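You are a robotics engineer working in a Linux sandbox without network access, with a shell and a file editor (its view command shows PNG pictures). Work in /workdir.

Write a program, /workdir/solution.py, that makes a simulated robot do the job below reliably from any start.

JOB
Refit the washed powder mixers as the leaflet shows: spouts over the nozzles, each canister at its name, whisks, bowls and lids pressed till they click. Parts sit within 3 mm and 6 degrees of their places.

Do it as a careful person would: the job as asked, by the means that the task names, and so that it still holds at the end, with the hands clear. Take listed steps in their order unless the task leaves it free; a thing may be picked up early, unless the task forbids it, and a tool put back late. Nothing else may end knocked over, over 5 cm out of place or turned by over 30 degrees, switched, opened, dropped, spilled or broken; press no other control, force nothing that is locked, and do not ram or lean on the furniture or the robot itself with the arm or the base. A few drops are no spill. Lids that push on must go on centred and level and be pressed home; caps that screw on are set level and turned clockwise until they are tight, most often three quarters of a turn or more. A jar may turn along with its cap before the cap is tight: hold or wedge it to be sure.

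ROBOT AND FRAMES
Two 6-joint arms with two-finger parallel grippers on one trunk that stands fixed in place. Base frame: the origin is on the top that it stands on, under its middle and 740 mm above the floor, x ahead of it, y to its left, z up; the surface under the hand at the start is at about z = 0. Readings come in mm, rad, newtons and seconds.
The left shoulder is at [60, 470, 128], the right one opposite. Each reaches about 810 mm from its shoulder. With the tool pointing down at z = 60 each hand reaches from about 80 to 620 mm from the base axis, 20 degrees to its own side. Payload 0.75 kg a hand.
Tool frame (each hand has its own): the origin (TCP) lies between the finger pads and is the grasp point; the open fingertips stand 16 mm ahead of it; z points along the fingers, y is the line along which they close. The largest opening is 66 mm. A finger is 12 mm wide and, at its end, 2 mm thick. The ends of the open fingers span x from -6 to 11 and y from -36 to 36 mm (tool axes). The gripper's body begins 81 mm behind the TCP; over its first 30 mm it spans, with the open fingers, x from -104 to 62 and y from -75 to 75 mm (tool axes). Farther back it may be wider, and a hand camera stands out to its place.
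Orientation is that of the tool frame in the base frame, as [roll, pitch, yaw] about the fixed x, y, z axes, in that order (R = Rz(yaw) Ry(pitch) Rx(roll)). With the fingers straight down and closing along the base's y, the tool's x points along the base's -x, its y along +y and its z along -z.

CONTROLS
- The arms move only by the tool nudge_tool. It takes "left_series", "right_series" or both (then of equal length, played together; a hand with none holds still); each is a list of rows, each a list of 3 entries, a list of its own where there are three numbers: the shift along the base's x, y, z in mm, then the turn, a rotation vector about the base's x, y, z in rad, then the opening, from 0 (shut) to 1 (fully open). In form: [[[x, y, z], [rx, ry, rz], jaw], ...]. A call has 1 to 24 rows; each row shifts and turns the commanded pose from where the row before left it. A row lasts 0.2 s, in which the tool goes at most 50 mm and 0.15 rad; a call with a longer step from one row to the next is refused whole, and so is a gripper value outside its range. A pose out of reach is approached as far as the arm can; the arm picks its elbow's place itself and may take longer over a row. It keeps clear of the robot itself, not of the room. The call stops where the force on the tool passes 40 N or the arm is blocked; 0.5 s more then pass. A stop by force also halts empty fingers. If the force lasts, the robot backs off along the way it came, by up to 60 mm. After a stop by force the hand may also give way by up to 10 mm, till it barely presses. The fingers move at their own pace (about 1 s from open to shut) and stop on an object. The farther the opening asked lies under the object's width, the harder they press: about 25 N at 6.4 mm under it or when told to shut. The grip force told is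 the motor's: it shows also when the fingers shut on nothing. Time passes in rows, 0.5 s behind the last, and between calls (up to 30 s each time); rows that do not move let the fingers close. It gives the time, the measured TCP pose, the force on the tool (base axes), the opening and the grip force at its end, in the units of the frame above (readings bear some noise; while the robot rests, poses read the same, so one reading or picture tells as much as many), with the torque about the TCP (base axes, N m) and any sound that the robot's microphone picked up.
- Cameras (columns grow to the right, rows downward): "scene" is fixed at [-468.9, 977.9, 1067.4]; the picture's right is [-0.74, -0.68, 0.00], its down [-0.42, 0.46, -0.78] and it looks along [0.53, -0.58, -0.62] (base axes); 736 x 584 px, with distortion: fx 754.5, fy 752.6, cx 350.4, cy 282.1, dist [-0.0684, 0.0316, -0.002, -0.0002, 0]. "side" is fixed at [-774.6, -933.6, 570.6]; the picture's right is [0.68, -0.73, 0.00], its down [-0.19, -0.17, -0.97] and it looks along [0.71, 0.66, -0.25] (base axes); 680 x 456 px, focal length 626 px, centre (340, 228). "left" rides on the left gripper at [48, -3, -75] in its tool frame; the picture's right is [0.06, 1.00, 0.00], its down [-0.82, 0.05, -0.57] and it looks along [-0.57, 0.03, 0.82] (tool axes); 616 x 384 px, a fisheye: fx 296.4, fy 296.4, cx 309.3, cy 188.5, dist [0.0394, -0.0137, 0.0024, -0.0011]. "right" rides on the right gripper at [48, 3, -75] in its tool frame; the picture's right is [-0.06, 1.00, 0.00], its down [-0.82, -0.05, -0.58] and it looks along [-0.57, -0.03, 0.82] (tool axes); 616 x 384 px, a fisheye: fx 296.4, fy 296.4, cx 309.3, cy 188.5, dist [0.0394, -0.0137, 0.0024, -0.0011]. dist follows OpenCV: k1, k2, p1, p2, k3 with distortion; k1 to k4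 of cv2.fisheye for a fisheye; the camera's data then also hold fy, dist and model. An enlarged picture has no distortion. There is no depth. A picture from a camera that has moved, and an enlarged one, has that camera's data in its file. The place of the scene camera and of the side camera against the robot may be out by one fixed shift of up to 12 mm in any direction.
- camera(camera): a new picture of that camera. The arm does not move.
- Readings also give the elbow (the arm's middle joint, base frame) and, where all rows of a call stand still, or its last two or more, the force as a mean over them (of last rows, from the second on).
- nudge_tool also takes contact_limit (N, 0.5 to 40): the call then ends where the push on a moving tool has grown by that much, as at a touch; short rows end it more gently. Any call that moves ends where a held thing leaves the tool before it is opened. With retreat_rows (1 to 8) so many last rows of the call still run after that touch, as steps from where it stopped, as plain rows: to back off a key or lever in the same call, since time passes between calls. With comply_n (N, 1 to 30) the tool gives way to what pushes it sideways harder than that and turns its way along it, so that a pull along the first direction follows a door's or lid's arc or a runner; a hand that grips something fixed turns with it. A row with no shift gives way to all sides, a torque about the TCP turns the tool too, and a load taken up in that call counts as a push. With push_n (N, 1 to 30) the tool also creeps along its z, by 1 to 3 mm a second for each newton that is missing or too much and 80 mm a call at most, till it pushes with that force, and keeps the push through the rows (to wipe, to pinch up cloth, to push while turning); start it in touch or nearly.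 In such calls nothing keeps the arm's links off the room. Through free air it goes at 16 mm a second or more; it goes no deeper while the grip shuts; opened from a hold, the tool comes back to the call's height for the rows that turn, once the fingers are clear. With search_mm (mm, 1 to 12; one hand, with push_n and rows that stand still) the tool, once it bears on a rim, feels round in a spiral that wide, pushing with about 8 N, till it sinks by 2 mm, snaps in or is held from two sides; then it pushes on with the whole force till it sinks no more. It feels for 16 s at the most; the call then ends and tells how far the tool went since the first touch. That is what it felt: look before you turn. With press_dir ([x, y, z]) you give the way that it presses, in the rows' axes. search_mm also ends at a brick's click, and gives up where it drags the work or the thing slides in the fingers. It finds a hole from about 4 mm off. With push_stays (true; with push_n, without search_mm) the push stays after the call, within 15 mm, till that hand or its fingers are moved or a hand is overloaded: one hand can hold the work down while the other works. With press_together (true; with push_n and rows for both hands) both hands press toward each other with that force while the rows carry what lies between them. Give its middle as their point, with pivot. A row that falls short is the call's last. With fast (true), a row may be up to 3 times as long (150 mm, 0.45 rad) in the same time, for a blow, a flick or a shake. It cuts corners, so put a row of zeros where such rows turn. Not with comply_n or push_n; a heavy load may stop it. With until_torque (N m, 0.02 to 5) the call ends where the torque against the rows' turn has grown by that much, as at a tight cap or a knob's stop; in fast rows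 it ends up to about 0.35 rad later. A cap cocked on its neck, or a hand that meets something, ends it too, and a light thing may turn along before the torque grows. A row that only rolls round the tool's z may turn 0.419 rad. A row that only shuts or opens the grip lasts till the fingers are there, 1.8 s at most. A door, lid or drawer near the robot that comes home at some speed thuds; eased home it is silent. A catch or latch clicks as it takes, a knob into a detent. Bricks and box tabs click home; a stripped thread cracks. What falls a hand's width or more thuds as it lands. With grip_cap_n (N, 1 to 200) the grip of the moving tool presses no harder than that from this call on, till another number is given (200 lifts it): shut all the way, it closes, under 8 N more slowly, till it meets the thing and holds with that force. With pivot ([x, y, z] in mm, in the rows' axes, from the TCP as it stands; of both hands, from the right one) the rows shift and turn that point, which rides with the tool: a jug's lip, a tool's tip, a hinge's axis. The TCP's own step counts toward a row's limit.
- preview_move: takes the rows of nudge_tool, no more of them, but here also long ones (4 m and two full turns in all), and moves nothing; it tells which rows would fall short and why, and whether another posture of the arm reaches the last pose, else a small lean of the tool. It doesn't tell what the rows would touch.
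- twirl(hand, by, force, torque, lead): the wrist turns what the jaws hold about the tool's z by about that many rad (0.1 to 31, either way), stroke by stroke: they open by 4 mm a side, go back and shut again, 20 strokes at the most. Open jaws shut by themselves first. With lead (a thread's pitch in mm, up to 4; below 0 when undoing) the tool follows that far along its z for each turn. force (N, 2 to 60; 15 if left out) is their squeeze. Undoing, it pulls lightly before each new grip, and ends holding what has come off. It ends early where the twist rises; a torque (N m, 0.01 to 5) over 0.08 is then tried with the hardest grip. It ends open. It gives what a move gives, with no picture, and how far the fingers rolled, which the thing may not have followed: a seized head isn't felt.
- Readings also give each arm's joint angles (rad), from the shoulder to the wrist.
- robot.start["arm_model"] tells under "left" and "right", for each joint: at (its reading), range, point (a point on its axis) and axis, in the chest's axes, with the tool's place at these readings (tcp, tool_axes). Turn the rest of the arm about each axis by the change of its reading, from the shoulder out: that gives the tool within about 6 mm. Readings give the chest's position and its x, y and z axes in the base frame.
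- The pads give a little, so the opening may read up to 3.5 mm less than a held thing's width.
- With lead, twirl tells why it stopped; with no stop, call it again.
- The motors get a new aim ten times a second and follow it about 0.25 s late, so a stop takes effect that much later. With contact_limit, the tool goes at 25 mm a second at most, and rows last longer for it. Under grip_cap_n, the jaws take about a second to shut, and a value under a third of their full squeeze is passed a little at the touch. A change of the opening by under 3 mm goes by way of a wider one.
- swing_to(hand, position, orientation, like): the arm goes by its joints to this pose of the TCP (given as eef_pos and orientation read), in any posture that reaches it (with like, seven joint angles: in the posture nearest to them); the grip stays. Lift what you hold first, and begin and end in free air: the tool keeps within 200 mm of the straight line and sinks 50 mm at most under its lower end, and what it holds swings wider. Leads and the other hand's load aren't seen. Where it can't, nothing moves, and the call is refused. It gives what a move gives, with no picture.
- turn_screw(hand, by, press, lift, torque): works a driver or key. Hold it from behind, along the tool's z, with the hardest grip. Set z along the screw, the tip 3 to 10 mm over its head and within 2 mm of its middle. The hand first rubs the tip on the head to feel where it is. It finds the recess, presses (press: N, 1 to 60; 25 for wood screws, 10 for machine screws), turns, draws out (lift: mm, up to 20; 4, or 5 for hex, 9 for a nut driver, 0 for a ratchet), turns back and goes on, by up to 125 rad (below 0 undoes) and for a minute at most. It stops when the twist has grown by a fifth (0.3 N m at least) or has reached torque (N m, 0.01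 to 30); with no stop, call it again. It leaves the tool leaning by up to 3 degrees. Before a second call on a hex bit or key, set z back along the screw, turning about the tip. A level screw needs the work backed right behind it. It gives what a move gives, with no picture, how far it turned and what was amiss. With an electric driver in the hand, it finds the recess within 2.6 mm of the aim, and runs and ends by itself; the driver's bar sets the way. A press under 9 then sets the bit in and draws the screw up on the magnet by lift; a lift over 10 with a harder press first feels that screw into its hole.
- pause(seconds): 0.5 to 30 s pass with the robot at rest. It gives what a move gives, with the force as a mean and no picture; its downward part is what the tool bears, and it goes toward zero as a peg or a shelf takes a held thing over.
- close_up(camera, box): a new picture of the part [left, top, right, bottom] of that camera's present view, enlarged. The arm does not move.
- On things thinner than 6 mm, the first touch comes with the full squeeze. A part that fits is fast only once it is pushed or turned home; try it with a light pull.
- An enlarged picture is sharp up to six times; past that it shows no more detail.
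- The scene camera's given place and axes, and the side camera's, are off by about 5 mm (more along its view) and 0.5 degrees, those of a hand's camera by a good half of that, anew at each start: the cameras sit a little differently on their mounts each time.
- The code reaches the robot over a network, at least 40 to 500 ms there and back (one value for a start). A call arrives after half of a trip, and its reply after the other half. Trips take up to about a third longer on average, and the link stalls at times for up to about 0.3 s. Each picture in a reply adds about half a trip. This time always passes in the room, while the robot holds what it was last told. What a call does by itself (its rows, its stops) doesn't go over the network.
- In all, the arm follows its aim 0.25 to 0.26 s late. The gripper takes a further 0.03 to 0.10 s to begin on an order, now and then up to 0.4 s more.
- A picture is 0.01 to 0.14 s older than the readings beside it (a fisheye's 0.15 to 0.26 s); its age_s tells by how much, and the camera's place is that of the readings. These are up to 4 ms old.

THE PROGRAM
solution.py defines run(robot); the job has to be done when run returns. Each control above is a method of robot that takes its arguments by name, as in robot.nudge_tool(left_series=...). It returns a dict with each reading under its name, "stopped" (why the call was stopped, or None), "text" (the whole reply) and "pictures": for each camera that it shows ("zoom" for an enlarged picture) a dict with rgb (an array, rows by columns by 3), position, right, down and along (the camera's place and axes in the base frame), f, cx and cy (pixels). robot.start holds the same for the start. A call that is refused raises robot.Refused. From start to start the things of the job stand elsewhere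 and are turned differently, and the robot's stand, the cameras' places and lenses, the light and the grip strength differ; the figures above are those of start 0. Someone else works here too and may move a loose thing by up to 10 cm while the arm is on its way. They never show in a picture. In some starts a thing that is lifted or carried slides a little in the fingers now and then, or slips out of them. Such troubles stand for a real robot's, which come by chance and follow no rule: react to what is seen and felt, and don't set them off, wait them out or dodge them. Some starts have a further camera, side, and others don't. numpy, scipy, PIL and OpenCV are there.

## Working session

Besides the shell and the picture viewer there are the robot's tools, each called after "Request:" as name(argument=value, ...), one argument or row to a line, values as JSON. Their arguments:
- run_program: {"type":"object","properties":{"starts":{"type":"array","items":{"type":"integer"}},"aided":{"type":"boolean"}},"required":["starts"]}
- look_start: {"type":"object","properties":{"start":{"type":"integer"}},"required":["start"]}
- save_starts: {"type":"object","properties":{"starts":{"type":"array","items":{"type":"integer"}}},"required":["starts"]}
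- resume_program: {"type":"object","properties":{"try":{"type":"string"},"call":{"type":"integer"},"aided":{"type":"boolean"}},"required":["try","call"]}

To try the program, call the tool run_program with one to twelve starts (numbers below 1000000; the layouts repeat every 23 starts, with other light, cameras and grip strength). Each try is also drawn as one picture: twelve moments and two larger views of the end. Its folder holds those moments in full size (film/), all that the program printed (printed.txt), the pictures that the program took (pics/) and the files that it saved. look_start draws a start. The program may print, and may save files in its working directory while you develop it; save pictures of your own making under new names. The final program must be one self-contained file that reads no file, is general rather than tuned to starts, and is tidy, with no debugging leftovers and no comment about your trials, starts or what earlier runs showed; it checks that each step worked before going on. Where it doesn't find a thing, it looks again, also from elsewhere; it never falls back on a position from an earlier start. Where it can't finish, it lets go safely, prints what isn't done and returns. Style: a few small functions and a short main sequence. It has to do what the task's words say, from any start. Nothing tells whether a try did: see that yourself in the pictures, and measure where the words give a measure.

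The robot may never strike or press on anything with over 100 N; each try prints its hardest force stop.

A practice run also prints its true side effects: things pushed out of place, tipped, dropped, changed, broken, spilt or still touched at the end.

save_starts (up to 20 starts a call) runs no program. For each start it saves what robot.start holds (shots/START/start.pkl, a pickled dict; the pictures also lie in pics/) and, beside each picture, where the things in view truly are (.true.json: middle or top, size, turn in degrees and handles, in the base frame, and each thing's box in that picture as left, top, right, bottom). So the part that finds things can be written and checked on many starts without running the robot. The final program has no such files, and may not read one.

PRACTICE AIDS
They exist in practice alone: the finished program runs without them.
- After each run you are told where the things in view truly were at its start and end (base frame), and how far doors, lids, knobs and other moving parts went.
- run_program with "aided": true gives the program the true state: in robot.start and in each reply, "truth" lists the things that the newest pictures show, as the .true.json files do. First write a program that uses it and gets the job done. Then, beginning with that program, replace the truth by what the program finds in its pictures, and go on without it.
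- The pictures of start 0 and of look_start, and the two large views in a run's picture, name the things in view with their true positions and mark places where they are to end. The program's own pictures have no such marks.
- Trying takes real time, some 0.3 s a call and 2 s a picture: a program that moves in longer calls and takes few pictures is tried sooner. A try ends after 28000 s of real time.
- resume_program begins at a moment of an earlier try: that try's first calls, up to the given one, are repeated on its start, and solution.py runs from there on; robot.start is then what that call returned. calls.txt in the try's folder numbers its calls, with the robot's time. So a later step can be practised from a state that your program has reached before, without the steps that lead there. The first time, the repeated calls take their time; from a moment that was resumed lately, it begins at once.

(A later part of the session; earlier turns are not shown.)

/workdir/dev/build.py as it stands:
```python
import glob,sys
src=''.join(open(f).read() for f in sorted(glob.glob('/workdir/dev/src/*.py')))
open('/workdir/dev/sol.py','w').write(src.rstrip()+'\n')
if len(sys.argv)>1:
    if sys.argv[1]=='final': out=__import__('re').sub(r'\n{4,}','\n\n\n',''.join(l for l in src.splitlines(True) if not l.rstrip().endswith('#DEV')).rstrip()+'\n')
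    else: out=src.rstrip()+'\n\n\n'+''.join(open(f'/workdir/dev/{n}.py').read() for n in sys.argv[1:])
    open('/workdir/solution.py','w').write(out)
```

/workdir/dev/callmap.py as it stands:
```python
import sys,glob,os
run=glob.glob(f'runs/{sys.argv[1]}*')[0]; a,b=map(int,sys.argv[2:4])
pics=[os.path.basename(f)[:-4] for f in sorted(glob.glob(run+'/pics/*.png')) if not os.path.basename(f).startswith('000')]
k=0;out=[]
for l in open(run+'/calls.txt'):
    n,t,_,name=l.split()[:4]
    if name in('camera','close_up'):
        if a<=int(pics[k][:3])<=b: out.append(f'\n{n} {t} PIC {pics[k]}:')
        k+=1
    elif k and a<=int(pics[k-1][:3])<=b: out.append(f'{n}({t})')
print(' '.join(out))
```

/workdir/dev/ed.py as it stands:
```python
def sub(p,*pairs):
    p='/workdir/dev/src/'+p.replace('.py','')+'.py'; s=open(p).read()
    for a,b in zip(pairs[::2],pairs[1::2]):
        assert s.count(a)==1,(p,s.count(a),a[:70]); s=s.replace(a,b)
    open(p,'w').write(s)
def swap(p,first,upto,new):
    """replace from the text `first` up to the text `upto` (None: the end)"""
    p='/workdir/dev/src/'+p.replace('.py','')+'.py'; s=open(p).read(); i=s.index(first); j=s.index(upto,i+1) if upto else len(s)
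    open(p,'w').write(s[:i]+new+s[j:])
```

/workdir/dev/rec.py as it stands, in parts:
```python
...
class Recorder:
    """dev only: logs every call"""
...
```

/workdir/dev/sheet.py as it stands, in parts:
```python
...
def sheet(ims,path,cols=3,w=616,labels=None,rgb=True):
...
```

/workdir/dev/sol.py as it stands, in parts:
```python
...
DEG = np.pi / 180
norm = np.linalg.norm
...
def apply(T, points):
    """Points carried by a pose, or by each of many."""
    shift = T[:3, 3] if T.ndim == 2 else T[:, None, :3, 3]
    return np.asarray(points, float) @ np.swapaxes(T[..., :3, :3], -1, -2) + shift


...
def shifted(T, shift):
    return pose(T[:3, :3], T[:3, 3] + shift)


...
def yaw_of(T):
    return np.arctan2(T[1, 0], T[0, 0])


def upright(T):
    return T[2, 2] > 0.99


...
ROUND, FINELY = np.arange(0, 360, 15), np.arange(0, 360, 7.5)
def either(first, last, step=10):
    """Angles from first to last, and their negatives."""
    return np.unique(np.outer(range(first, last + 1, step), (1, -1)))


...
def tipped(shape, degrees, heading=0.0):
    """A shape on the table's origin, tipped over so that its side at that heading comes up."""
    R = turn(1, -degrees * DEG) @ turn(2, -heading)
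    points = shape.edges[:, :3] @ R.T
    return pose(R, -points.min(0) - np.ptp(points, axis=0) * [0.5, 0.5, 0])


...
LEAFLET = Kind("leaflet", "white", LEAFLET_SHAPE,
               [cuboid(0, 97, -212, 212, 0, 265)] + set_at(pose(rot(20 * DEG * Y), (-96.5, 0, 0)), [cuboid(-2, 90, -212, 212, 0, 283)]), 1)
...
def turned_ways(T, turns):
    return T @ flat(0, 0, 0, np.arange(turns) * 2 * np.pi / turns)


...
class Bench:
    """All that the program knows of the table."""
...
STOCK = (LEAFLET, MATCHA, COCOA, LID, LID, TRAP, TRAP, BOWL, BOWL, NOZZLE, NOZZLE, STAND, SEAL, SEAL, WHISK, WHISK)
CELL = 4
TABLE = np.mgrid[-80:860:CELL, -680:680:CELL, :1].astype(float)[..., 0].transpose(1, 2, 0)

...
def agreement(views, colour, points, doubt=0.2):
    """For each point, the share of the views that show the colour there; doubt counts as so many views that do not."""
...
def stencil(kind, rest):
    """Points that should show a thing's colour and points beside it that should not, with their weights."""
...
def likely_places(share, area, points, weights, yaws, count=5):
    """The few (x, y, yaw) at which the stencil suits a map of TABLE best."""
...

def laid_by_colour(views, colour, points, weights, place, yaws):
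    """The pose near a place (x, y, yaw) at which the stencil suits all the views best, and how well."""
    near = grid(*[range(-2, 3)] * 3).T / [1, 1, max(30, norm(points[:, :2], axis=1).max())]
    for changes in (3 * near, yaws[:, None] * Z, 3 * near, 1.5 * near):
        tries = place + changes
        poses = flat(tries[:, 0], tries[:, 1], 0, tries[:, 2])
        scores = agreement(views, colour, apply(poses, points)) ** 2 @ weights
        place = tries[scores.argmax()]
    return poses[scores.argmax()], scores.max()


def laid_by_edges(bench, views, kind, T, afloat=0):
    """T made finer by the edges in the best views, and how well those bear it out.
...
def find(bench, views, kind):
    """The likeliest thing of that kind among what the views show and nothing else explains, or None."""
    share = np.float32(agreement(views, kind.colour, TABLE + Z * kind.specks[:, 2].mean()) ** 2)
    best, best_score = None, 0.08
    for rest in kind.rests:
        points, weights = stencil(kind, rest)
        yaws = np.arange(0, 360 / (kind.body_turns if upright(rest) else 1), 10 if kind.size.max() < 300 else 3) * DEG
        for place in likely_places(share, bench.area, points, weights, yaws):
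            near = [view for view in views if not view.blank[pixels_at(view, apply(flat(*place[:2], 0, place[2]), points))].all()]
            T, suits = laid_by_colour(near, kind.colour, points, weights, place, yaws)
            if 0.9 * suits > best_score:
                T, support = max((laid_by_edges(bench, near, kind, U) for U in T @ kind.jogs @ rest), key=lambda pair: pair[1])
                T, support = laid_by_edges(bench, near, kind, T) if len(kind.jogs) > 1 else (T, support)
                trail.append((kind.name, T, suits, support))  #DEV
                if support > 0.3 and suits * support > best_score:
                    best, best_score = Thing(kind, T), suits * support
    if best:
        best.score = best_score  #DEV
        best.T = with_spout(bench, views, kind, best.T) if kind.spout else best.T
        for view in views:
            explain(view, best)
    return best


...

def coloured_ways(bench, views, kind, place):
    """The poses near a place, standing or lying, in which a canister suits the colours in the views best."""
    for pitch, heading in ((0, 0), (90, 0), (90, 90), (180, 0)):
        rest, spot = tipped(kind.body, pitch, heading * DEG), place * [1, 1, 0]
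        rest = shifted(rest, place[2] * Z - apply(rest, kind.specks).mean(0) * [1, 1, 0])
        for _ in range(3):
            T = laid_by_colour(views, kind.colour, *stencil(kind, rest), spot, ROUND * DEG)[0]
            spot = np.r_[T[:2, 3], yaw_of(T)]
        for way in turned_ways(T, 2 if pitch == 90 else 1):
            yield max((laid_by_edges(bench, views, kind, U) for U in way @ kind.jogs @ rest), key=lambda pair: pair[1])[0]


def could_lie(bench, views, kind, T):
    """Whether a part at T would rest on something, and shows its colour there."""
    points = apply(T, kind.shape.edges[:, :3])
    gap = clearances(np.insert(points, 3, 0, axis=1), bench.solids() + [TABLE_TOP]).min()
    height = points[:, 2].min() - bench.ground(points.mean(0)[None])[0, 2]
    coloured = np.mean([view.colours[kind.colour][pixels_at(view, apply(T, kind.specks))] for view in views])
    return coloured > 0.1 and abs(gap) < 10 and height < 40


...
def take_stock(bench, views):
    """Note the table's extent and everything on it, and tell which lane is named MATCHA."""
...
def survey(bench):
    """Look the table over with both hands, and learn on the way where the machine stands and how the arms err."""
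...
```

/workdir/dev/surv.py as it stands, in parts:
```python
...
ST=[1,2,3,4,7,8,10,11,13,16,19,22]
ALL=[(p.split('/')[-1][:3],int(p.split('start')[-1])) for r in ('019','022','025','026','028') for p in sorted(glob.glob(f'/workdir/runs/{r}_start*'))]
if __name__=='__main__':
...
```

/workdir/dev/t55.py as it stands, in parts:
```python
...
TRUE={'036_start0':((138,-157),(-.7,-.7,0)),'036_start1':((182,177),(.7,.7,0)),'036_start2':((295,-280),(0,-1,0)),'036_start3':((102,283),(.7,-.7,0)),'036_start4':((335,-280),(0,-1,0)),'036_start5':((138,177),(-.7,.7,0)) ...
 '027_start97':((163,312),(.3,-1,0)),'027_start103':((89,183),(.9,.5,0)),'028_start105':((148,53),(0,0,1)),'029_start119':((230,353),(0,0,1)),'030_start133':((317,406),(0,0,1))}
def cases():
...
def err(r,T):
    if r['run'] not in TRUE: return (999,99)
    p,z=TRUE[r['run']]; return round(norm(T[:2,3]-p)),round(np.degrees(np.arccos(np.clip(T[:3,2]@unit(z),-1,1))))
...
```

```bash
cd /workdir; grep -l "take_stock" dev/t*.py
```

```text
dev/t34.py
dev/t35.py
dev/t42.py
dev/t7.py
dev/t8.py
```

```bash
cd /workdir
cat dev/t42.py; cat dev/t34.py | head -30; cat > dev/x_survey.py <<'EOF'
import sys,time,traceback; sys.path.insert(0,'/workdir/dev')
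from rec import Recorder
def run(robot):
    sys.stdout=open('log.txt','w',buffering=1); t=time.time(); robot=Recorder(robot); bench=Bench(robot)
    try: take_stock(bench,survey(bench))
    except Exception: print(traceback.format_exc()[-900:])
    print('real',time.time()-t,robot.n)
EOF
python3 dev/build.py x_survey; ls -d runs/*/calls.pkl | cut -c6-8 | sort | uniq -c | tr '\n' ' '
```

```text
from surv import *
import sol; ims=[]; lab=[]
for a in sys.argv[1:]:
    run,s=a.split(':'); b,V=get(int(s),run); sol.STOCK=(LEAFLET,); sol.log=lambda *a:None
    blanks=[v.blank.copy() for v in V]; take_stock(b,V); T=b.things[0].T; b.things=[]
    for v,m in zip(V,blanks): v.blank=m
    r=[laid_by_edges(b,V,LEAFLET,U) for U in T@LEAFLET.jogs]; print(a,*['%.0f:%.2f'%(U[1,3],s) for U,s in r])
    worth=lambda view:np.mean(~view.blank[pixels_at(view, apply(T, LEAFLET.specks))]) ** 2 / norm(T[:3, 3] - view.camera[:3, 3])
    for i in np.argsort([-worth(v) for v in V])[:3]:
        v=V[i]; ims.append(wire(v,LEAFLET.shape,inv(v.camera)@T,1,v.rgb.copy(),(255,0,255))); lab.append(f'{s} v{i} {worth(v)*1000:.2f}')
sheet(ims,'pics/a.png',cols=3,w=480,labels=lab)
from surv import *; import sol,time
sol.log=lambda *a:None; ims=[]; lab=[]
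for s in (1,19):
    b,V=get(s); take_stock(b,V); things=list(b.things)
    for kind in (WHISK,BOWL,TRAP,COCOA):
        th=[t for t in things if t.kind is kind][0]; b.things=[t for t in things if t is not th]
        for v in V:
            sort_colours(v,b.gauge.machine,[th.kind.colour]*(th.kind.colour!='black'))
            for t in b.things: explain(v,t)
        g,size=b.ground(TABLE),kind.size.min()
        share=np.max([agreement(V,kind.colour,g+Z*size*l)**3 for l in (0.15,0.5)],0)
        im=np.uint8(np.dstack([share,share*b.area,share*b.area+0.15*b.area]).clip(0,1)*255).copy()
        cv2.circle(im,(int((th.T[1,3]+680)/4),int((th.T[0,3]+80)/4)),18,(0,255,0)); ims.append(im[::-1,::-1].copy()); lab.append(f'{s} {kind.name}')
sheet(ims,'pics/a.png',cols=4,w=380,labels=lab)
      1 018      12 019       1 020       2 021      12 022       1 024      12 025      12 026       5 027      12 028      12 029      12 030       6 036       3 037 
```

Request:
run_program(
  starts=[168],
)

```text
start 168: the program ran to its end; ended at 78 s after 36 calls; force stops 0; side effects: none; picture: runs/039_start168/film.png
truly, at the start (base frame, mm): bowl seal middle [126.0, 87.0, 5.0], turned -163.0 degrees; drink nozzle middle [117.0, -87.0, 25.0], turned 17.0 degrees; steam trap middle [158.0, 192.0, 10.0], turned 92.0 degrees; matcha canister middle [367.0, -354.0, 50.0], turned -89.0 degrees; bowl seal middle [362.0, 226.0, 5.0], turned 129.0 degrees; drink nozzle middle [111.0, -214.0, 17.0], turned -95.0 degrees; steam trap middle [253.0, 225.0, 10.0], turned 45.0 degrees; cocoa canister middle [421.0, 425.0, 50.0], turned 123.0 degrees; whisk wheel middle [535.0, 18.0, 13.0], turned 159.0 degrees; mixer bowl middle [262.0, -132.0, 31.0], turned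 -94.0 degrees; canister lid middle [546.0, -111.0, 14.0], turned 142.0 degrees; whisk wheel middle [218.0, 435.0, 13.0], turned 109.0 degrees; mixer bowl middle [333.0, -241.0, 31.0], turned -112.0 degrees; canister lid middle [474.0, 194.0, 14.0], turned -171.0 degrees; nozzle stand middle [111.0, -86.0, 11.0], turned -59.0 degrees
truly, at the end (base frame, mm): bowl seal middle [126.0, 87.0, 5.0], turned -163.0 degrees; drink nozzle middle [117.0, -87.0, 25.0], turned 17.0 degrees; steam trap middle [158.0, 192.0, 10.0], turned 92.0 degrees; matcha canister middle [367.0, -354.0, 50.0], turned -89.0 degrees; bowl seal middle [362.0, 226.0, 5.0], turned 129.0 degrees; drink nozzle middle [111.0, -214.0, 17.0], turned -95.0 degrees; steam trap middle [253.0, 225.0, 10.0], turned 45.0 degrees; cocoa canister middle [421.0, 425.0, 50.0], turned 123.0 degrees; whisk wheel middle [535.0, 18.0, 13.0], turned 159.0 degrees; mixer bowl middle [262.0, -132.0, 31.0], turned -94.0 degrees; canister lid middle [546.0, -111.0, 14.0], turned 142.0 degrees; whisk wheel middle [218.0, 435.0, 13.0], turned 109.0 degrees; mixer bowl middle [333.0, -241.0, 31.0], turned -112.0 degrees; canister lid middle [474.0, 194.0, 14.0], turned -171.0 degrees; mixer leaflet middle [638.0, 414.0, 133.0], turned -90.0 degrees
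```

```bash
cd /workdir; grep -n "STOCK\|green" runs/039_start168/log.txt | cut -c1-700; for f in runs/0[23]*/log.txt; do grep -h STOCK $f | grep -o "mat\[[^]]*\][0-9]*\|coc\[[^]]*\][0-9]*" | sed 's/\[.*\]//' | tr '\n' ' '; echo -n "| "; done | fold -w 200; cat dev/layouts.py; cat dev/t7.py
```

```text
20:STOCK lea[445.6 536.1 -0.0 -179.4]63 mat[393.3 -356.0 -2.8 0.7]34 lid[472.0 196.6 0.6 98.5]64 lid[543.6 -109.5 -0.5 52.2]59 ste[252.3 228.4 -0.6 4.3]39 ste[156.7 194.1 -0.7 3.8]34 bow[274.8 -132.2 -1.6 -2.9]60 bow[345.8 -245.4 -1.3 -21.7]51 noz[109.1 -213.0 -0.8 -2.9]30 noz[115.3 -86.4 8.8 1.4]23 noz[108.2 -84.8 -1.3 120.6]53 sea[361.0 229.0 -1.8 28.1]44 sea[124.7 87.9 -1.6 2.3]38 whi[216.7 436.2 -0.0 17.2]61 whi[533.6 18.8 0.1 2.9]61
21:green [np.int64(1730), np.int64(2)]
mat38 coc24 | mat39 coc25 | mat33 coc17 | mat38 coc19 | mat39 coc8 | mat35 coc19 | mat34 coc14 | mat33 coc12 | mat32 coc20 | mat41 coc20 | mat33 coc21 | mat37 coc20 | mat20 coc20 | mat37 coc22 | mat33
 coc15 | | | | mat38 coc19 | mat33 coc19 | mat32 coc14 | mat38 coc18 | mat37 coc25 | mat38 coc20 | mat35 coc16 | mat37 coc21 | mat39 coc20 | mat10 coc19 | mat34 coc21 | mat36 coc12 | mat34 coc21 | mat
44 coc16 | mat42 coc22 | mat37 coc20 | mat40 coc24 | mat43 coc21 | mat41 coc9 | mat35 | mat39 coc16 | mat39 coc15 | mat32 coc17 | mat33 coc19 | mat42 coc16 | mat36 coc21 | mat35 coc9 | mat37 coc17 | m
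at37 coc14 | mat31 coc20 | mat35 coc18 | mat37 coc20 | mat36 coc22 | mat39 coc18 | mat19 coc15 | mat33 coc20 | mat38 coc18 | mat19 coc19 | coc23 | mat36 coc19 | mat36 coc23 | mat42 coc22 | mat39 coc17
 | mat35 coc16 | mat38 coc16 | mat34 coc12 | mat37 coc19 | mat30 coc16 | mat35 coc18 | mat44 coc19 | mat39 coc21 | mat39 coc24 | mat35 coc20 | mat38 coc19 | mat42 coc18 | mat38 coc21 | mat36 coc19 | m
at26 coc15 | mat34 coc22 | mat34 coc18 | mat28 coc20 | mat19 coc21 | mat34 coc20 | mat35 coc24 | mat43 coc22 | mat35 coc25 | mat41 coc20 | mat40 coc17 | mat36 coc15 | mat36 coc20 | mat37 coc14 | mat35
 coc23 | mat41 coc20 | mat36 coc17 | mat34 | import json,glob,pickle,numpy as np,cv2
AM=pickle.load(open('/workdir/dev/allmach.pkl','rb'))
def things(s):
    out={}
    for f in glob.glob(f'/workdir/shots/{s}/pics/*.true.json'):
        for t in json.load(open(f))['things']: out[(t['name'],tuple(t['centre']))]=t
    return list(out.values())
if __name__=='__main__':
    ims=[]
    for s in range(23):
        k=.25; im=np.full((200,330,3),255,np.uint8); P=lambda x,y:(int(165-y*k),int(190-x*k))
        m=np.mean(AM[s],0); cv2.rectangle(im,P(m[0]-68,m[1]+117),P(m[0]+168,m[1]-117),(150,150,150),-1)
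        cv2.circle(im,P(0,0),11,(200,200,200),-1); cv2.circle(im,P(60,470),25,(200,200,200),-1); cv2.circle(im,P(60,-470),25,(200,200,200),-1)
        col={'bowl seal':(0,0,255),'drink nozzle':(0,200,255),'steam trap':(0,0,0),'matcha canister':(0,160,0),'cocoa canister':(30,70,140),'whisk wheel':(255,0,255),'mixer bowl':(200,200,0),'canister lid':(60,60,60),'nozzle stand':(255,100,0)}
        T=things(s)
        for t in sorted(T,key=lambda t:t['centre'][2]+(100 if t['name']=='drink nozzle' else 0)):
            c=t['centre']; a=np.radians(t['yaw']); R=np.array([[np.cos(a),-np.sin(a)],[np.sin(a),np.cos(a)]]); sx,sy=t['size'][:2]
            if abs(sx-sy)<3: cv2.circle(im,P(*c[:2]),int(sx/2*k+.5),col.get(t['name'],(99,0,0)),-1)
            else: cv2.fillPoly(im,[np.array([P(*(c[:2]+R@[i*sx/2,j*sy/2])) for i,j in((1,1),(1,-1),(-1,-1),(-1,1))])],col.get(t['name'],(99,0,0)))
        cv2.putText(im,f'{s} n={len(T)}',(2,12),0,.45,(0,0,0),1); cv2.rectangle(im,(0,0),(329,199),(0,0,0),1); ims.append(im)
    ims.append(ims[0]*0)
    cv2.imwrite('pics/a.png',np.vstack([np.hstack(ims[i:i+4]) for i in range(0,24,4)]))
"""detector check: t7.py all|RUN:S,... [kinds] [v]"""
from surv import *; from truth import from_truth; from layouts import things
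import time,sol
V_=len(sys.argv)>3; f0=sol.find; sol.log=lambda *a:None
if len(sys.argv)>2 and sys.argv[2]!='-': sol.STOCK=sol.STOCK[:int(sys.argv[2])]
def check(b,V,s):
    t0=time.process_time(); TR=[(*from_truth(t),t) for t in things(s%23)]; out=[]
    def fnd(b,V,k):
        trail.clear(); th=f0(b,V,k)
        def err(T):
            c=[(norm(apply(T,(0,0,17))-t['centre']) if k is NOZZLE else norm((T-U)[:2,3]),U,t) for kk,U,t in TR if kk is k]
            if not c: return 0,0
            d,U,t=min(c,key=lambda x:x[0]); a=wrap((yaw_of(T)-yaw_of(U)-(np.pi/2 if k is STAND else 0))*k.turns)/k.turns/DEG if k.turns<3 else np.arccos(min(1,T[2,2]))/DEG-t['tilt']
            return d,a
        if V_: print(k.name,*['(%.0f,%.0f,%.0f e%.0f/%.0f sh%.2f su%.2f)'%(*T[:3,3],*err(T),sh,su) for n,T,sh,su in trail])
        if th is None: out.append(k.name[:4]+':NONE!!'); return
        d,a=err(th.T); out.append('%s%.0f'%(k.name[:2],th.score*100)+('(%.0f/%.0f)!!'%(d,a) if d>(25 if k is LEAFLET else 13) or abs(a)>5 else '')+('y%.0f'%th.T[1,3] if k is LEAFLET else '')); return th
    sol.find=fnd
    try: take_stock(b,V)
    except Trouble as e: out.append(str(e))
    sol.find=f0
    print('L%d'%(s%23),s,' '.join(out),flush=True)
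if __name__=='__main__':
    a=sys.argv[1]
    for run,s in ALL[int(a[3])::2] if a[:3]=='all' else [(x.split(':')[0],int(x.split(':')[1])) for x in a.split(',')]: check(*get(s,run),s)
```

```bash
cd /workdir; export OMP_NUM_THREADS=1 OPENBLAS_NUM_THREADS=1; sed -i "s/for r in ('019','022','025','026','028')/for r in ('019','022','025','026','028','029','030','036','039')/" dev/surv.py; python3 dev/t7.py 039:168 3 v | cut -c1-600; python3 dev/t7.py 030:133 3 v | cut -c1-600
```

```text
leaflet (446,536,-0 e0/0 sh0.68 su0.93)
matcha canister (393,-356,-3 e2/-0 sh0.55 su0.61)
cocoa canister (371,396,-2 e32/180 sh0.15 su0.36) (340,376,-0 e68/179 sh0.14 su0.22)
L7 168 le63y536 ma34 coco:NONE!!
leaflet (670,274,1 e0/0 sh0.87 su0.89)
matcha canister (330,-411,-4 e9/180 sh0.58 su0.58) (330,-411,-4 e9/-180 sh0.42 su0.56) (309,-442,3 e45/-90 sh0.40 su0.24)
cocoa canister (326,438,-4 e4/179 sh0.40 su0.54)
L18 133 le77y274 ma34 co22
```

```bash
cd /workdir; python3 dev/callmap.py 038_start172 440 640 | tr -d '\n' | sed 's/ s//g' | grep -o "[0-9]* [0-9.]* PIC [0-9]*_[a-z]*" | tr '\n' ';' | cut -c1-2500
```

```text
393 868.8 PIC 441_zoom;395 872.5 PIC 443_zoom;397 906.2 PIC 446_left;399 909.0 PIC 448_left;401 913.5 PIC 450_left;403 916.3 PIC 452_left;405 919.6 PIC 454_left;407 923.2 PIC 456_left;409 926.4 PIC 458_left;412 933.8 PIC 461_right;414 936.8 PIC 463_right;416 942.0 PIC 465_right;418 944.8 PIC 467_right;420 948.1 PIC 469_right;423 954.9 PIC 473_right;426 962.4 PIC 476_right;429 969.8 PIC 479_left;431 974.6 PIC 481_zoom;433 978.3 PIC 483_zoom;435 1012.2 PIC 486_left;438 1019.3 PIC 489_left;440 1023.2 PIC 491_left;442 1027.7 PIC 493_left;444 1032.6 PIC 495_zoom;446 1037.1 PIC 497_zoom;448 1070.8 PIC 500_zoom;450 1074.4 PIC 502_zoom;454 1082.5 PIC 506_zoom;456 1087.4 PIC 508_zoom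;465 1111.2 PIC 517_zoom;467 1114.9 PIC 519_zoom;471 1122.6 PIC 523_zoom;473 1128.5 PIC 526_zoom;478 1139.1 PIC 531_zoom;486 1155.8 PIC 539_right;490 1163.1 PIC 543_zoom;494 1175.9 PIC 547_zoom;496 1179.5 PIC 549_zoom;503 1194.4 PIC 557_zoom;507 1209.3 PIC 561_zoom;513 1222.3 PIC 567_zoom;520 1236.8 PIC 574_zoom;524 1249.9 PIC 578_zoom;527 1255.8 PIC 582_zoom;533 1268.2 PIC 588_zoom;535 1273.4 PIC 590_right;537 1277.8 PIC 592_right;543 1290.6 PIC 598_right;546 1297.0 PIC 601_right;548 1300.7 PIC 603_right;552 1308.6 PIC 607_right;557 1330.8 PIC 613_zoom;
```

```bash
cd /workdir; rm -f pics/a.png; python3 - <<'EOF'
import sys; sys.path.insert(0,'dev')
from tools import *
import glob,os,cv2
names=['016_left','020_left','024_left','441_zoom','443_zoom','446_left','454_left','456_left','479_left','481_zoom','483_zoom','486_left','489_left','491_left','493_left','495_zoom','497_zoom','500_zoom','502_zoom','506_zoom']
fs=[]
for n in names:
    f=f'runs/038_start172/pics/{n}.png'
    if os.path.exists(f): fs.append(f)
ims=[(255*(cv2.imread(f)[...,::-1]/255.)**.7).astype(np.uint8) for f in fs]
sheet(ims,'pics/a.png',cols=5,w=300,labels=[os.path.basename(f)[:-4] for f in fs])
EOF
ls runs/038_start172/pics/*.png | xargs -n1 basename | awk -F_ '$1>400 && $1<446' | tr '\n' ' '
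```

```text
401_zoom.png 408_zoom.png 412_left.png 416_zoom.png 419_zoom.png 421_zoom.png 425_zoom.png 431_left.png 434_left.png 437_left.png 439_left.png 441_zoom.png 443_zoom.png 
```

View /workdir/pics/a.png

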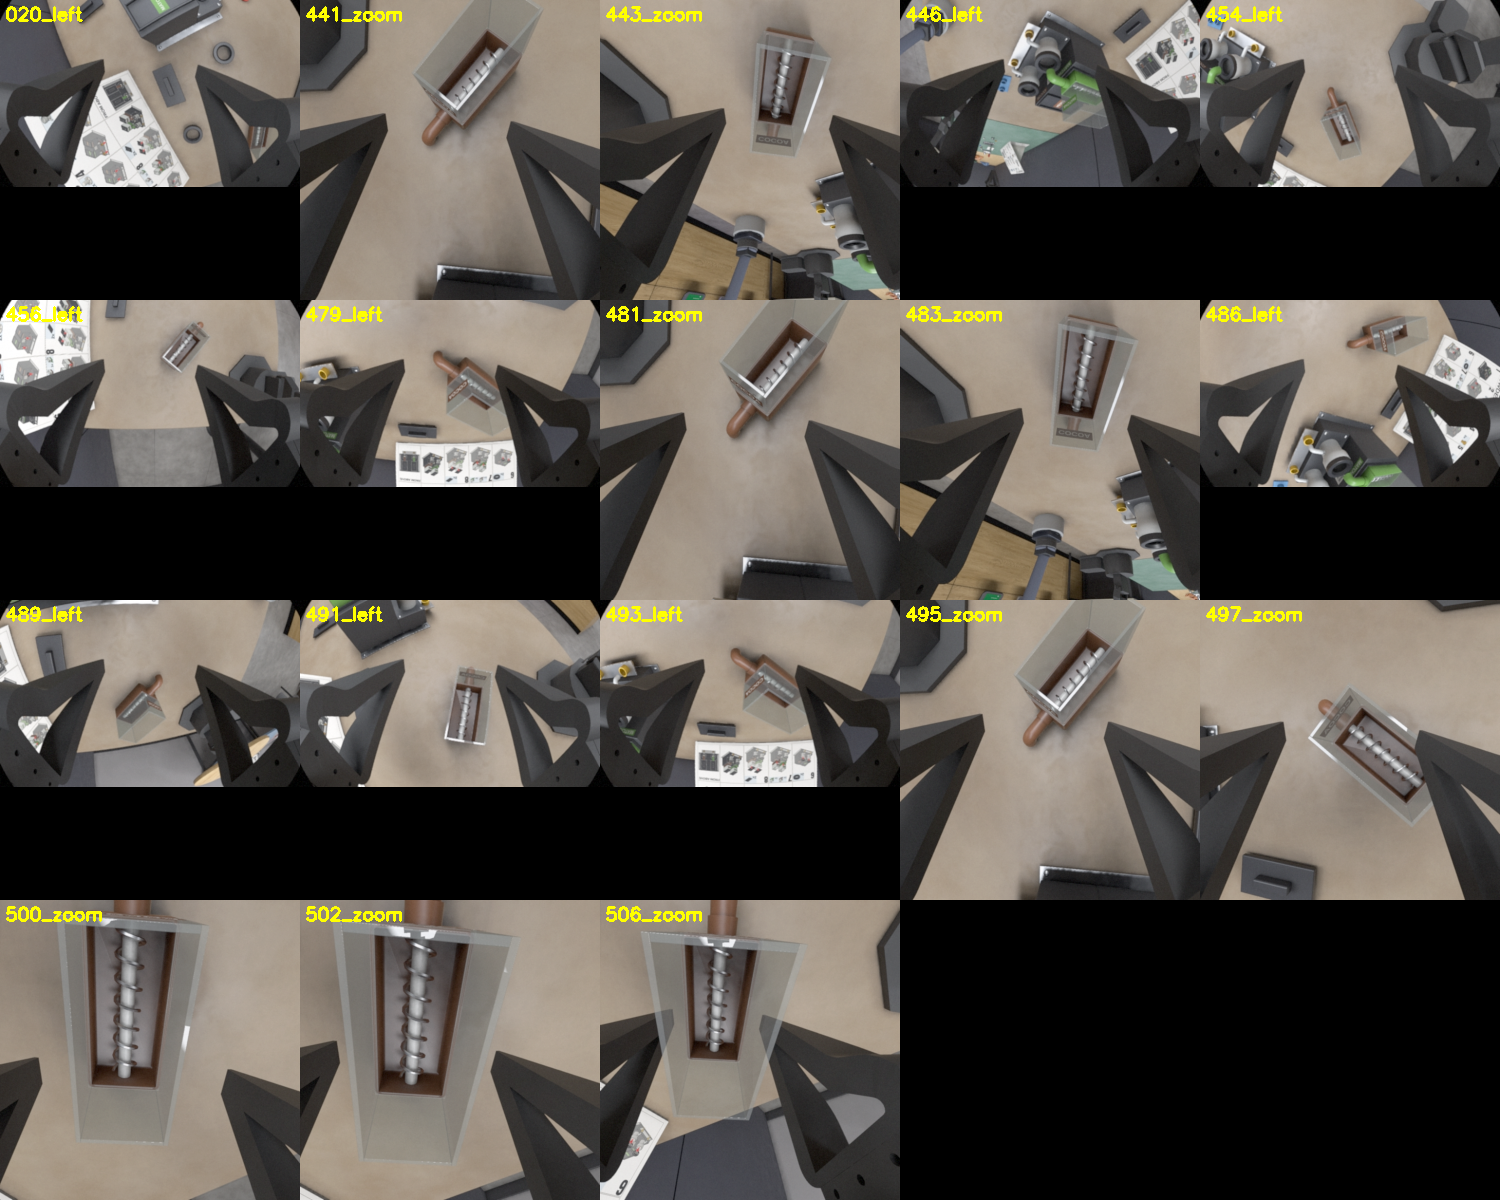

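```bash
cd /workdir; export OMP_NUM_THREADS=1 OPENBLAS_NUM_THREADS=1; cat > dev/t57.py <<'EOF'
"""coloured_ways: map search vs creep, from displaced places"""
from t55 import *
TRUE['036_start4']=((335,-280),(0,-1,0))
def new_ways(bench,views,kind,place,count=1):
    near=norm(TABLE[...,:2]-place[:2],axis=2)<0.7*kind.size.max()
    for pitch,heading in ((0,0),(90,0),(90,90),(180,0)):
        rest=tipped(kind.body,pitch,heading*DEG)
        rest=shifted(rest,place[2]*Z-apply(rest,kind.specks).mean(0)*[1,1,0])
        points,weights=stencil(kind,rest)
        share=np.float32(agreement(views,kind.colour,TABLE+Z*apply(rest,kind.specks)[:,2].mean())**2)
        for spot in likely_places(share,near,points,weights,ROUND*DEG,count):
            T=laid_by_colour(views,kind.colour,points,weights,spot,ROUND*DEG)[0]
            for way in turned_ways(T,2 if pitch==90 else 1):
                yield max((laid_by_edges(bench,views,kind,U) for U in way@kind.jogs@rest),key=lambda pair:pair[1])[0]
if __name__=='__main__':
  for i,(r,k,b,V,place) in enumerate(cases()):
    if i%2!=int(sys.argv[1]): continue
    t=time.time(); fits=sorted((laid_by_edges(b,V,k,T,3) for T in new_ways(b,V,k,place)),key=lambda p:-p[1])
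    print(r['run'],r['n'],'blot off %.0f'%norm(place[:2]-TRUE[r['run']][0]),'%.0fs'%(time.time()-t),*['| %.2f%s %s'%(s,'+' if could_lie(b,V,k,T) else '-',err(r,T)) for T,s in fits[:3]],flush=True)
EOF
cd dev; (timeout 560 python3 t57.py 0 > /tmp/o0.txt 2>&1 &  timeout 560 python3 t57.py 1 > /tmp/o1.txt 2>&1; wait); sort /tmp/o0.txt /tmp/o1.txt
```

```text
027_start103 62 blot off 14 20s | 0.41+ (4, 86) | 0.31+ (23, 88) | 0.30- (20, 90)
027_start97 64 blot off 17 28s | 0.50+ (3, 2) | 0.42+ (39, 178) | 0.24+ (27, 88)
028_start105 348 blot off 6 51s | 0.69+ (0, 0) | 0.51+ (2, 179) | 0.49- (16, 96)
029_start119 374 blot off 19 19s | 0.61+ (0, 0) | 0.29+ (61, 91) | 0.26+ (48, 176)
030_start133 429 blot off 28 22s | 0.64+ (0, 0) | 0.29+ (21, 88) | 0.26+ (28, 175)
030_start133 449 blot off 21 25s | 0.63+ (0, 0) | 0.31- (17, 89) | 0.30+ (40, 89)
036_start0 107 blot off 21 30s | 0.58+ (3, 1) | 0.40+ (36, 179) | 0.35- (33, 1)
036_start0 67 blot off 18 26s | 0.59+ (3, 1) | 0.41+ (37, 179) | 0.24- (35, 179)
036_start1 104 blot off 33 31s | 0.28+ (34, 2) | 0.27+ (43, 179) | 0.27- (43, 178)
036_start1 64 blot off 14 26s | 0.41+ (7, 93) | 0.35+ (44, 179) | 0.29+ (34, 2)
036_start2 65 blot off 12 30s | 0.55+ (4, 1) | 0.42+ (34, 179) | 0.35+ (22, 89)
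036_start3 106 blot off 40 19s | 0.66+ (4, 1) | 0.36- (31, 180) | 0.32- (32, 3)
036_start3 66 blot off 15 27s | 0.61+ (4, 1) | 0.40- (32, 179) | 0.30- (22, 1)
036_start4 65 blot off 12 31s | 0.56+ (1, 2) | 0.45- (35, 178) | 0.43+ (21, 91)
036_start4 81 blot off 12 33s | 0.55+ (1, 2) | 0.45- (35, 178) | 0.40+ (20, 89)
036_start4 94 blot off 12 32s | 0.55+ (1, 2) | 0.45- (35, 178) | 0.39+ (20, 88)
036_start5 63 blot off 19 33s | 0.60+ (1, 1) | 0.36+ (37, 179) | 0.26- (23, 2)
```

```bash
cd /workdir; export OMP_NUM_THREADS=1 OPENBLAS_NUM_THREADS=1; cat > dev/t58.py <<'EOF'
"""colour peaks per rest vs truth"""
from t55 import *
for i,(r,k,b,V,place) in enumerate(cases()):
    if i%2!=int(sys.argv[1]): continue
    near=norm(TABLE[...,:2]-place[:2],axis=2)<0.7*k.size.max(); out=[]
    pitch,heading=(0,0) if TRUE[r['run']][1][2] else (90,90)
    rest=tipped(k.body,pitch,heading*DEG); rest=shifted(rest,place[2]*Z-apply(rest,k.specks).mean(0)*[1,1,0])
    points,weights=stencil(k,rest)
    share=np.float32(agreement(V,k.colour,TABLE+Z*apply(rest,k.specks)[:,2].mean())**2)
    for spot in likely_places(share,near,points,weights,ROUND*DEG,3)+[place*[1,1,0]]:
        T,s=laid_by_colour(V,k.colour,points,weights,spot,ROUND*DEG)
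        T,s=laid_by_colour(V,k.colour,points,weights,np.r_[T[:2,3],yaw_of(T)],ROUND*DEG)
        out.append('%.2f %s'%(s,min((err(r,U@rest) for U in turned_ways(T,2)),key=sum)))
    print(r['run'],r['n'],'z',place[2],' | '.join(out),flush=True)
EOF
cd dev; (timeout 560 python3 t58.py 0 > /tmp/o0.txt 2>&1 &  timeout 560 python3 t58.py 1 > /tmp/o1.txt 2>&1; wait); sort /tmp/o0.txt /tmp/o1.txt
```

```text
027_start103 62 z 0.0 0.43 (29, 1) | 0.45 (3, 5) | 0.39 (49, 2) | 0.43 (2, 3)
027_start97 64 z 0.0 0.70 (4, 1) | 0.68 (41, 5) | 0.71 (4, 3)
028_start105 348 z 0.0 0.73 (4, 0) | 0.37 (39, 0) | 0.72 (3, 0)
029_start119 374 z 0.0 0.44 (1, 0) | 0.32 (30, 0) | 0.21 (50, 0) | 0.26 (8, 0)
030_start133 429 z 0.0 0.36 (0, 0) | 0.20 (50, 0) | 0.11 (79, 0) | 0.12 (30, 0)
030_start133 449 z 0.0 0.33 (1, 0) | 0.21 (50, 0) | 0.19 (60, 0) | 0.14 (32, 0)
036_start0 107 z 0.0 0.66 (2, 2) | 0.65 (5, 2)
036_start0 67 z 0.0 0.67 (1, 2) | 0.67 (1, 1)
036_start1 104 z 0.0 0.44 (34, 1) | 0.30 (73, 13) | 0.40 (29, 12)
036_start1 64 z 0.0 0.33 (45, 11) | 0.41 (2, 1)
036_start2 65 z 0.0 0.63 (4, 2) | 0.63 (4, 2)
036_start3 106 z 0.0 0.58 (11, 3) | 0.48 (36, 9) | 0.28 (57, 83) | 0.47 (34, 10)
036_start3 66 z 0.0 0.69 (10, 0) | 0.69 (8, 1)
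036_start4 65 z 0.0 0.74 (1, 2) | 0.75 (4, 2)
036_start4 81 z 0.0 0.76 (4, 1) | 0.75 (4, 2)
036_start4 94 z 0.0 0.74 (4, 2) | 0.75 (4, 2)
036_start5 63 z 0.0 0.47 (2, 2) | 0.43 (25, 5) | 0.20 (73, 1) | 0.47 (3, 1)
```

```bash
cd /workdir; export OMP_NUM_THREADS=1 OPENBLAS_NUM_THREADS=1; cat > /tmp/e61.py <<'EOF'
from ed import *
swap('l_find','def coloured_ways(','def could_lie(','''def coloured_ways(bench, views, kind, place):
    """The poses near a place, standing or lying, in which a canister suits the colours in the views best."""
    near, yaws = norm(TABLE[..., :2] - place[:2], axis=2) < 0.7 * kind.size.max(), ROUND * DEG
    for pitch, heading in ((0, 0), (90, 0), (90, 90), (180, 0)):
        rest = shifted(tipped(kind.body, pitch, heading * DEG), place[2] * Z)
        middle = apply(rest, kind.specks).mean(0)
        rest = shifted(rest, middle * [-1, -1, 0])
        share = np.float32(agreement(views, kind.colour, TABLE + Z * middle[2]) ** 2)
        points, weights = stencil(kind, rest)
        spots = likely_places(share, near, points, weights, yaws, 3) + [place * [1, 1, 0]]
        T = best_of(laid_by_colour(views, kind.colour, points, weights, spot, yaws) for spot in spots)[0]
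        for way in turned_ways(T, 2 if pitch == 90 else 1):
            yield best_of(laid_by_edges(bench, views, kind, U) for U in way @ kind.jogs @ rest)[0]


''')
sub('l_find','def laid_by_colour(','''def best_of(pairs):
    """Of pairs of a pose and how well it suits, the best."""
    return max(pairs, key=lambda pair: pair[1])


def laid_by_colour(''',
'max((laid_by_edges(bench, near, kind, U) for U in T @ kind.jogs @ rest), key=lambda pair: pair[1])','best_of(laid_by_edges(bench, near, kind, U) for U in T @ kind.jogs @ rest)',
'''        yaws = np.arange(0, 360 / (kind.body_turns if upright(rest) else 1), 10 if kind.size.max() < 300 else 3) * DEG
''','''        yaws = FACING if kind is LEAFLET else np.arange(0, 360 / (kind.body_turns if upright(rest) else 1), 10) * DEG
''',
'CELL = 4\n','FACING = either(0, 75, 3) * DEG  # the headings in which the leaflet can be read from the robot\'s side\nCELL = 4\n')
EOF
PYTHONPATH=$PYTHONPATH:dev python3 /tmp/e61.py && python3 dev/build.py && sed -i 's/for T in new_ways(b,V,k,place)/for T in sol.coloured_ways(b,V,k,place)/' dev/t57.py; cd dev; (timeout 560 python3 t57.py 0 > /tmp/o0.txt 2>&1 &  timeout 560 python3 t57.py 1 > /tmp/o1.txt 2>&1; wait); sort /tmp/o0.txt /tmp/o1.txt
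```

```text
027_start103 62 blot off 14 20s | 0.42- (17, 138) | 0.41+ (4, 86) | 0.39- (29, 3)
027_start97 64 blot off 17 27s | 0.47+ (3, 2) | 0.37+ (38, 178) | 0.24+ (27, 88)
028_start105 348 blot off 6 44s | 0.69+ (0, 0) | 0.56- (14, 89) | 0.43+ (17, 176)
029_start119 374 blot off 19 12s | 0.61+ (0, 0) | 0.38- (51, 90) | 0.34- (46, 88)
030_start133 429 blot off 28 20s | 0.64+ (0, 0) | 0.31+ (35, 89) | 0.26+ (28, 175)
030_start133 449 blot off 21 19s | 0.63+ (0, 0) | 0.31- (17, 89) | 0.30+ (40, 89)
036_start0 107 blot off 21 22s | 0.58+ (3, 1) | 0.40+ (36, 179) | 0.35- (33, 1)
036_start0 67 blot off 18 21s | 0.59+ (3, 1) | 0.41+ (37, 179) | 0.24- (35, 179)
036_start1 104 blot off 33 23s | 0.28+ (34, 2) | 0.27+ (43, 179) | 0.26+ (23, 90)
036_start1 64 blot off 14 24s | 0.53+ (1, 1) | 0.41- (31, 5) | 0.39+ (35, 179)
036_start2 65 blot off 12 27s | 0.55+ (4, 1) | 0.42+ (34, 179) | 0.28+ (26, 88)
036_start3 106 blot off 40 16s | 0.66+ (4, 1) | 0.36- (31, 180) | 0.32- (32, 3)
036_start3 66 blot off 15 27s | 0.61+ (4, 1) | 0.40- (32, 179) | 0.30- (22, 1)
036_start4 65 blot off 12 21s | 0.56+ (1, 2) | 0.45- (35, 178) | 0.43+ (21, 91)
036_start4 81 blot off 12 27s | 0.55+ (1, 2) | 0.45- (35, 178) | 0.38+ (27, 90)
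036_start4 94 blot off 12 27s | 0.55+ (1, 2) | 0.45- (35, 178) | 0.41- (32, 5)
036_start5 63 blot off 19 32s | 0.60+ (1, 1) | 0.36+ (37, 179) | 0.26- (23, 2)
```

```bash
cd /workdir; export OMP_NUM_THREADS=1 OPENBLAS_NUM_THREADS=1; (python3 dev/t7.py all0 > /tmp/r0.txt 2>&1 & python3 dev/t7.py all1 > /tmp/r1.txt 2>&1; wait); cat /tmp/r0.txt /tmp/r1.txt | wc -l
```

```text
Still running in the background as job /tmp/bash_jobs.1000/df61d77494bd (pid 17091).
```

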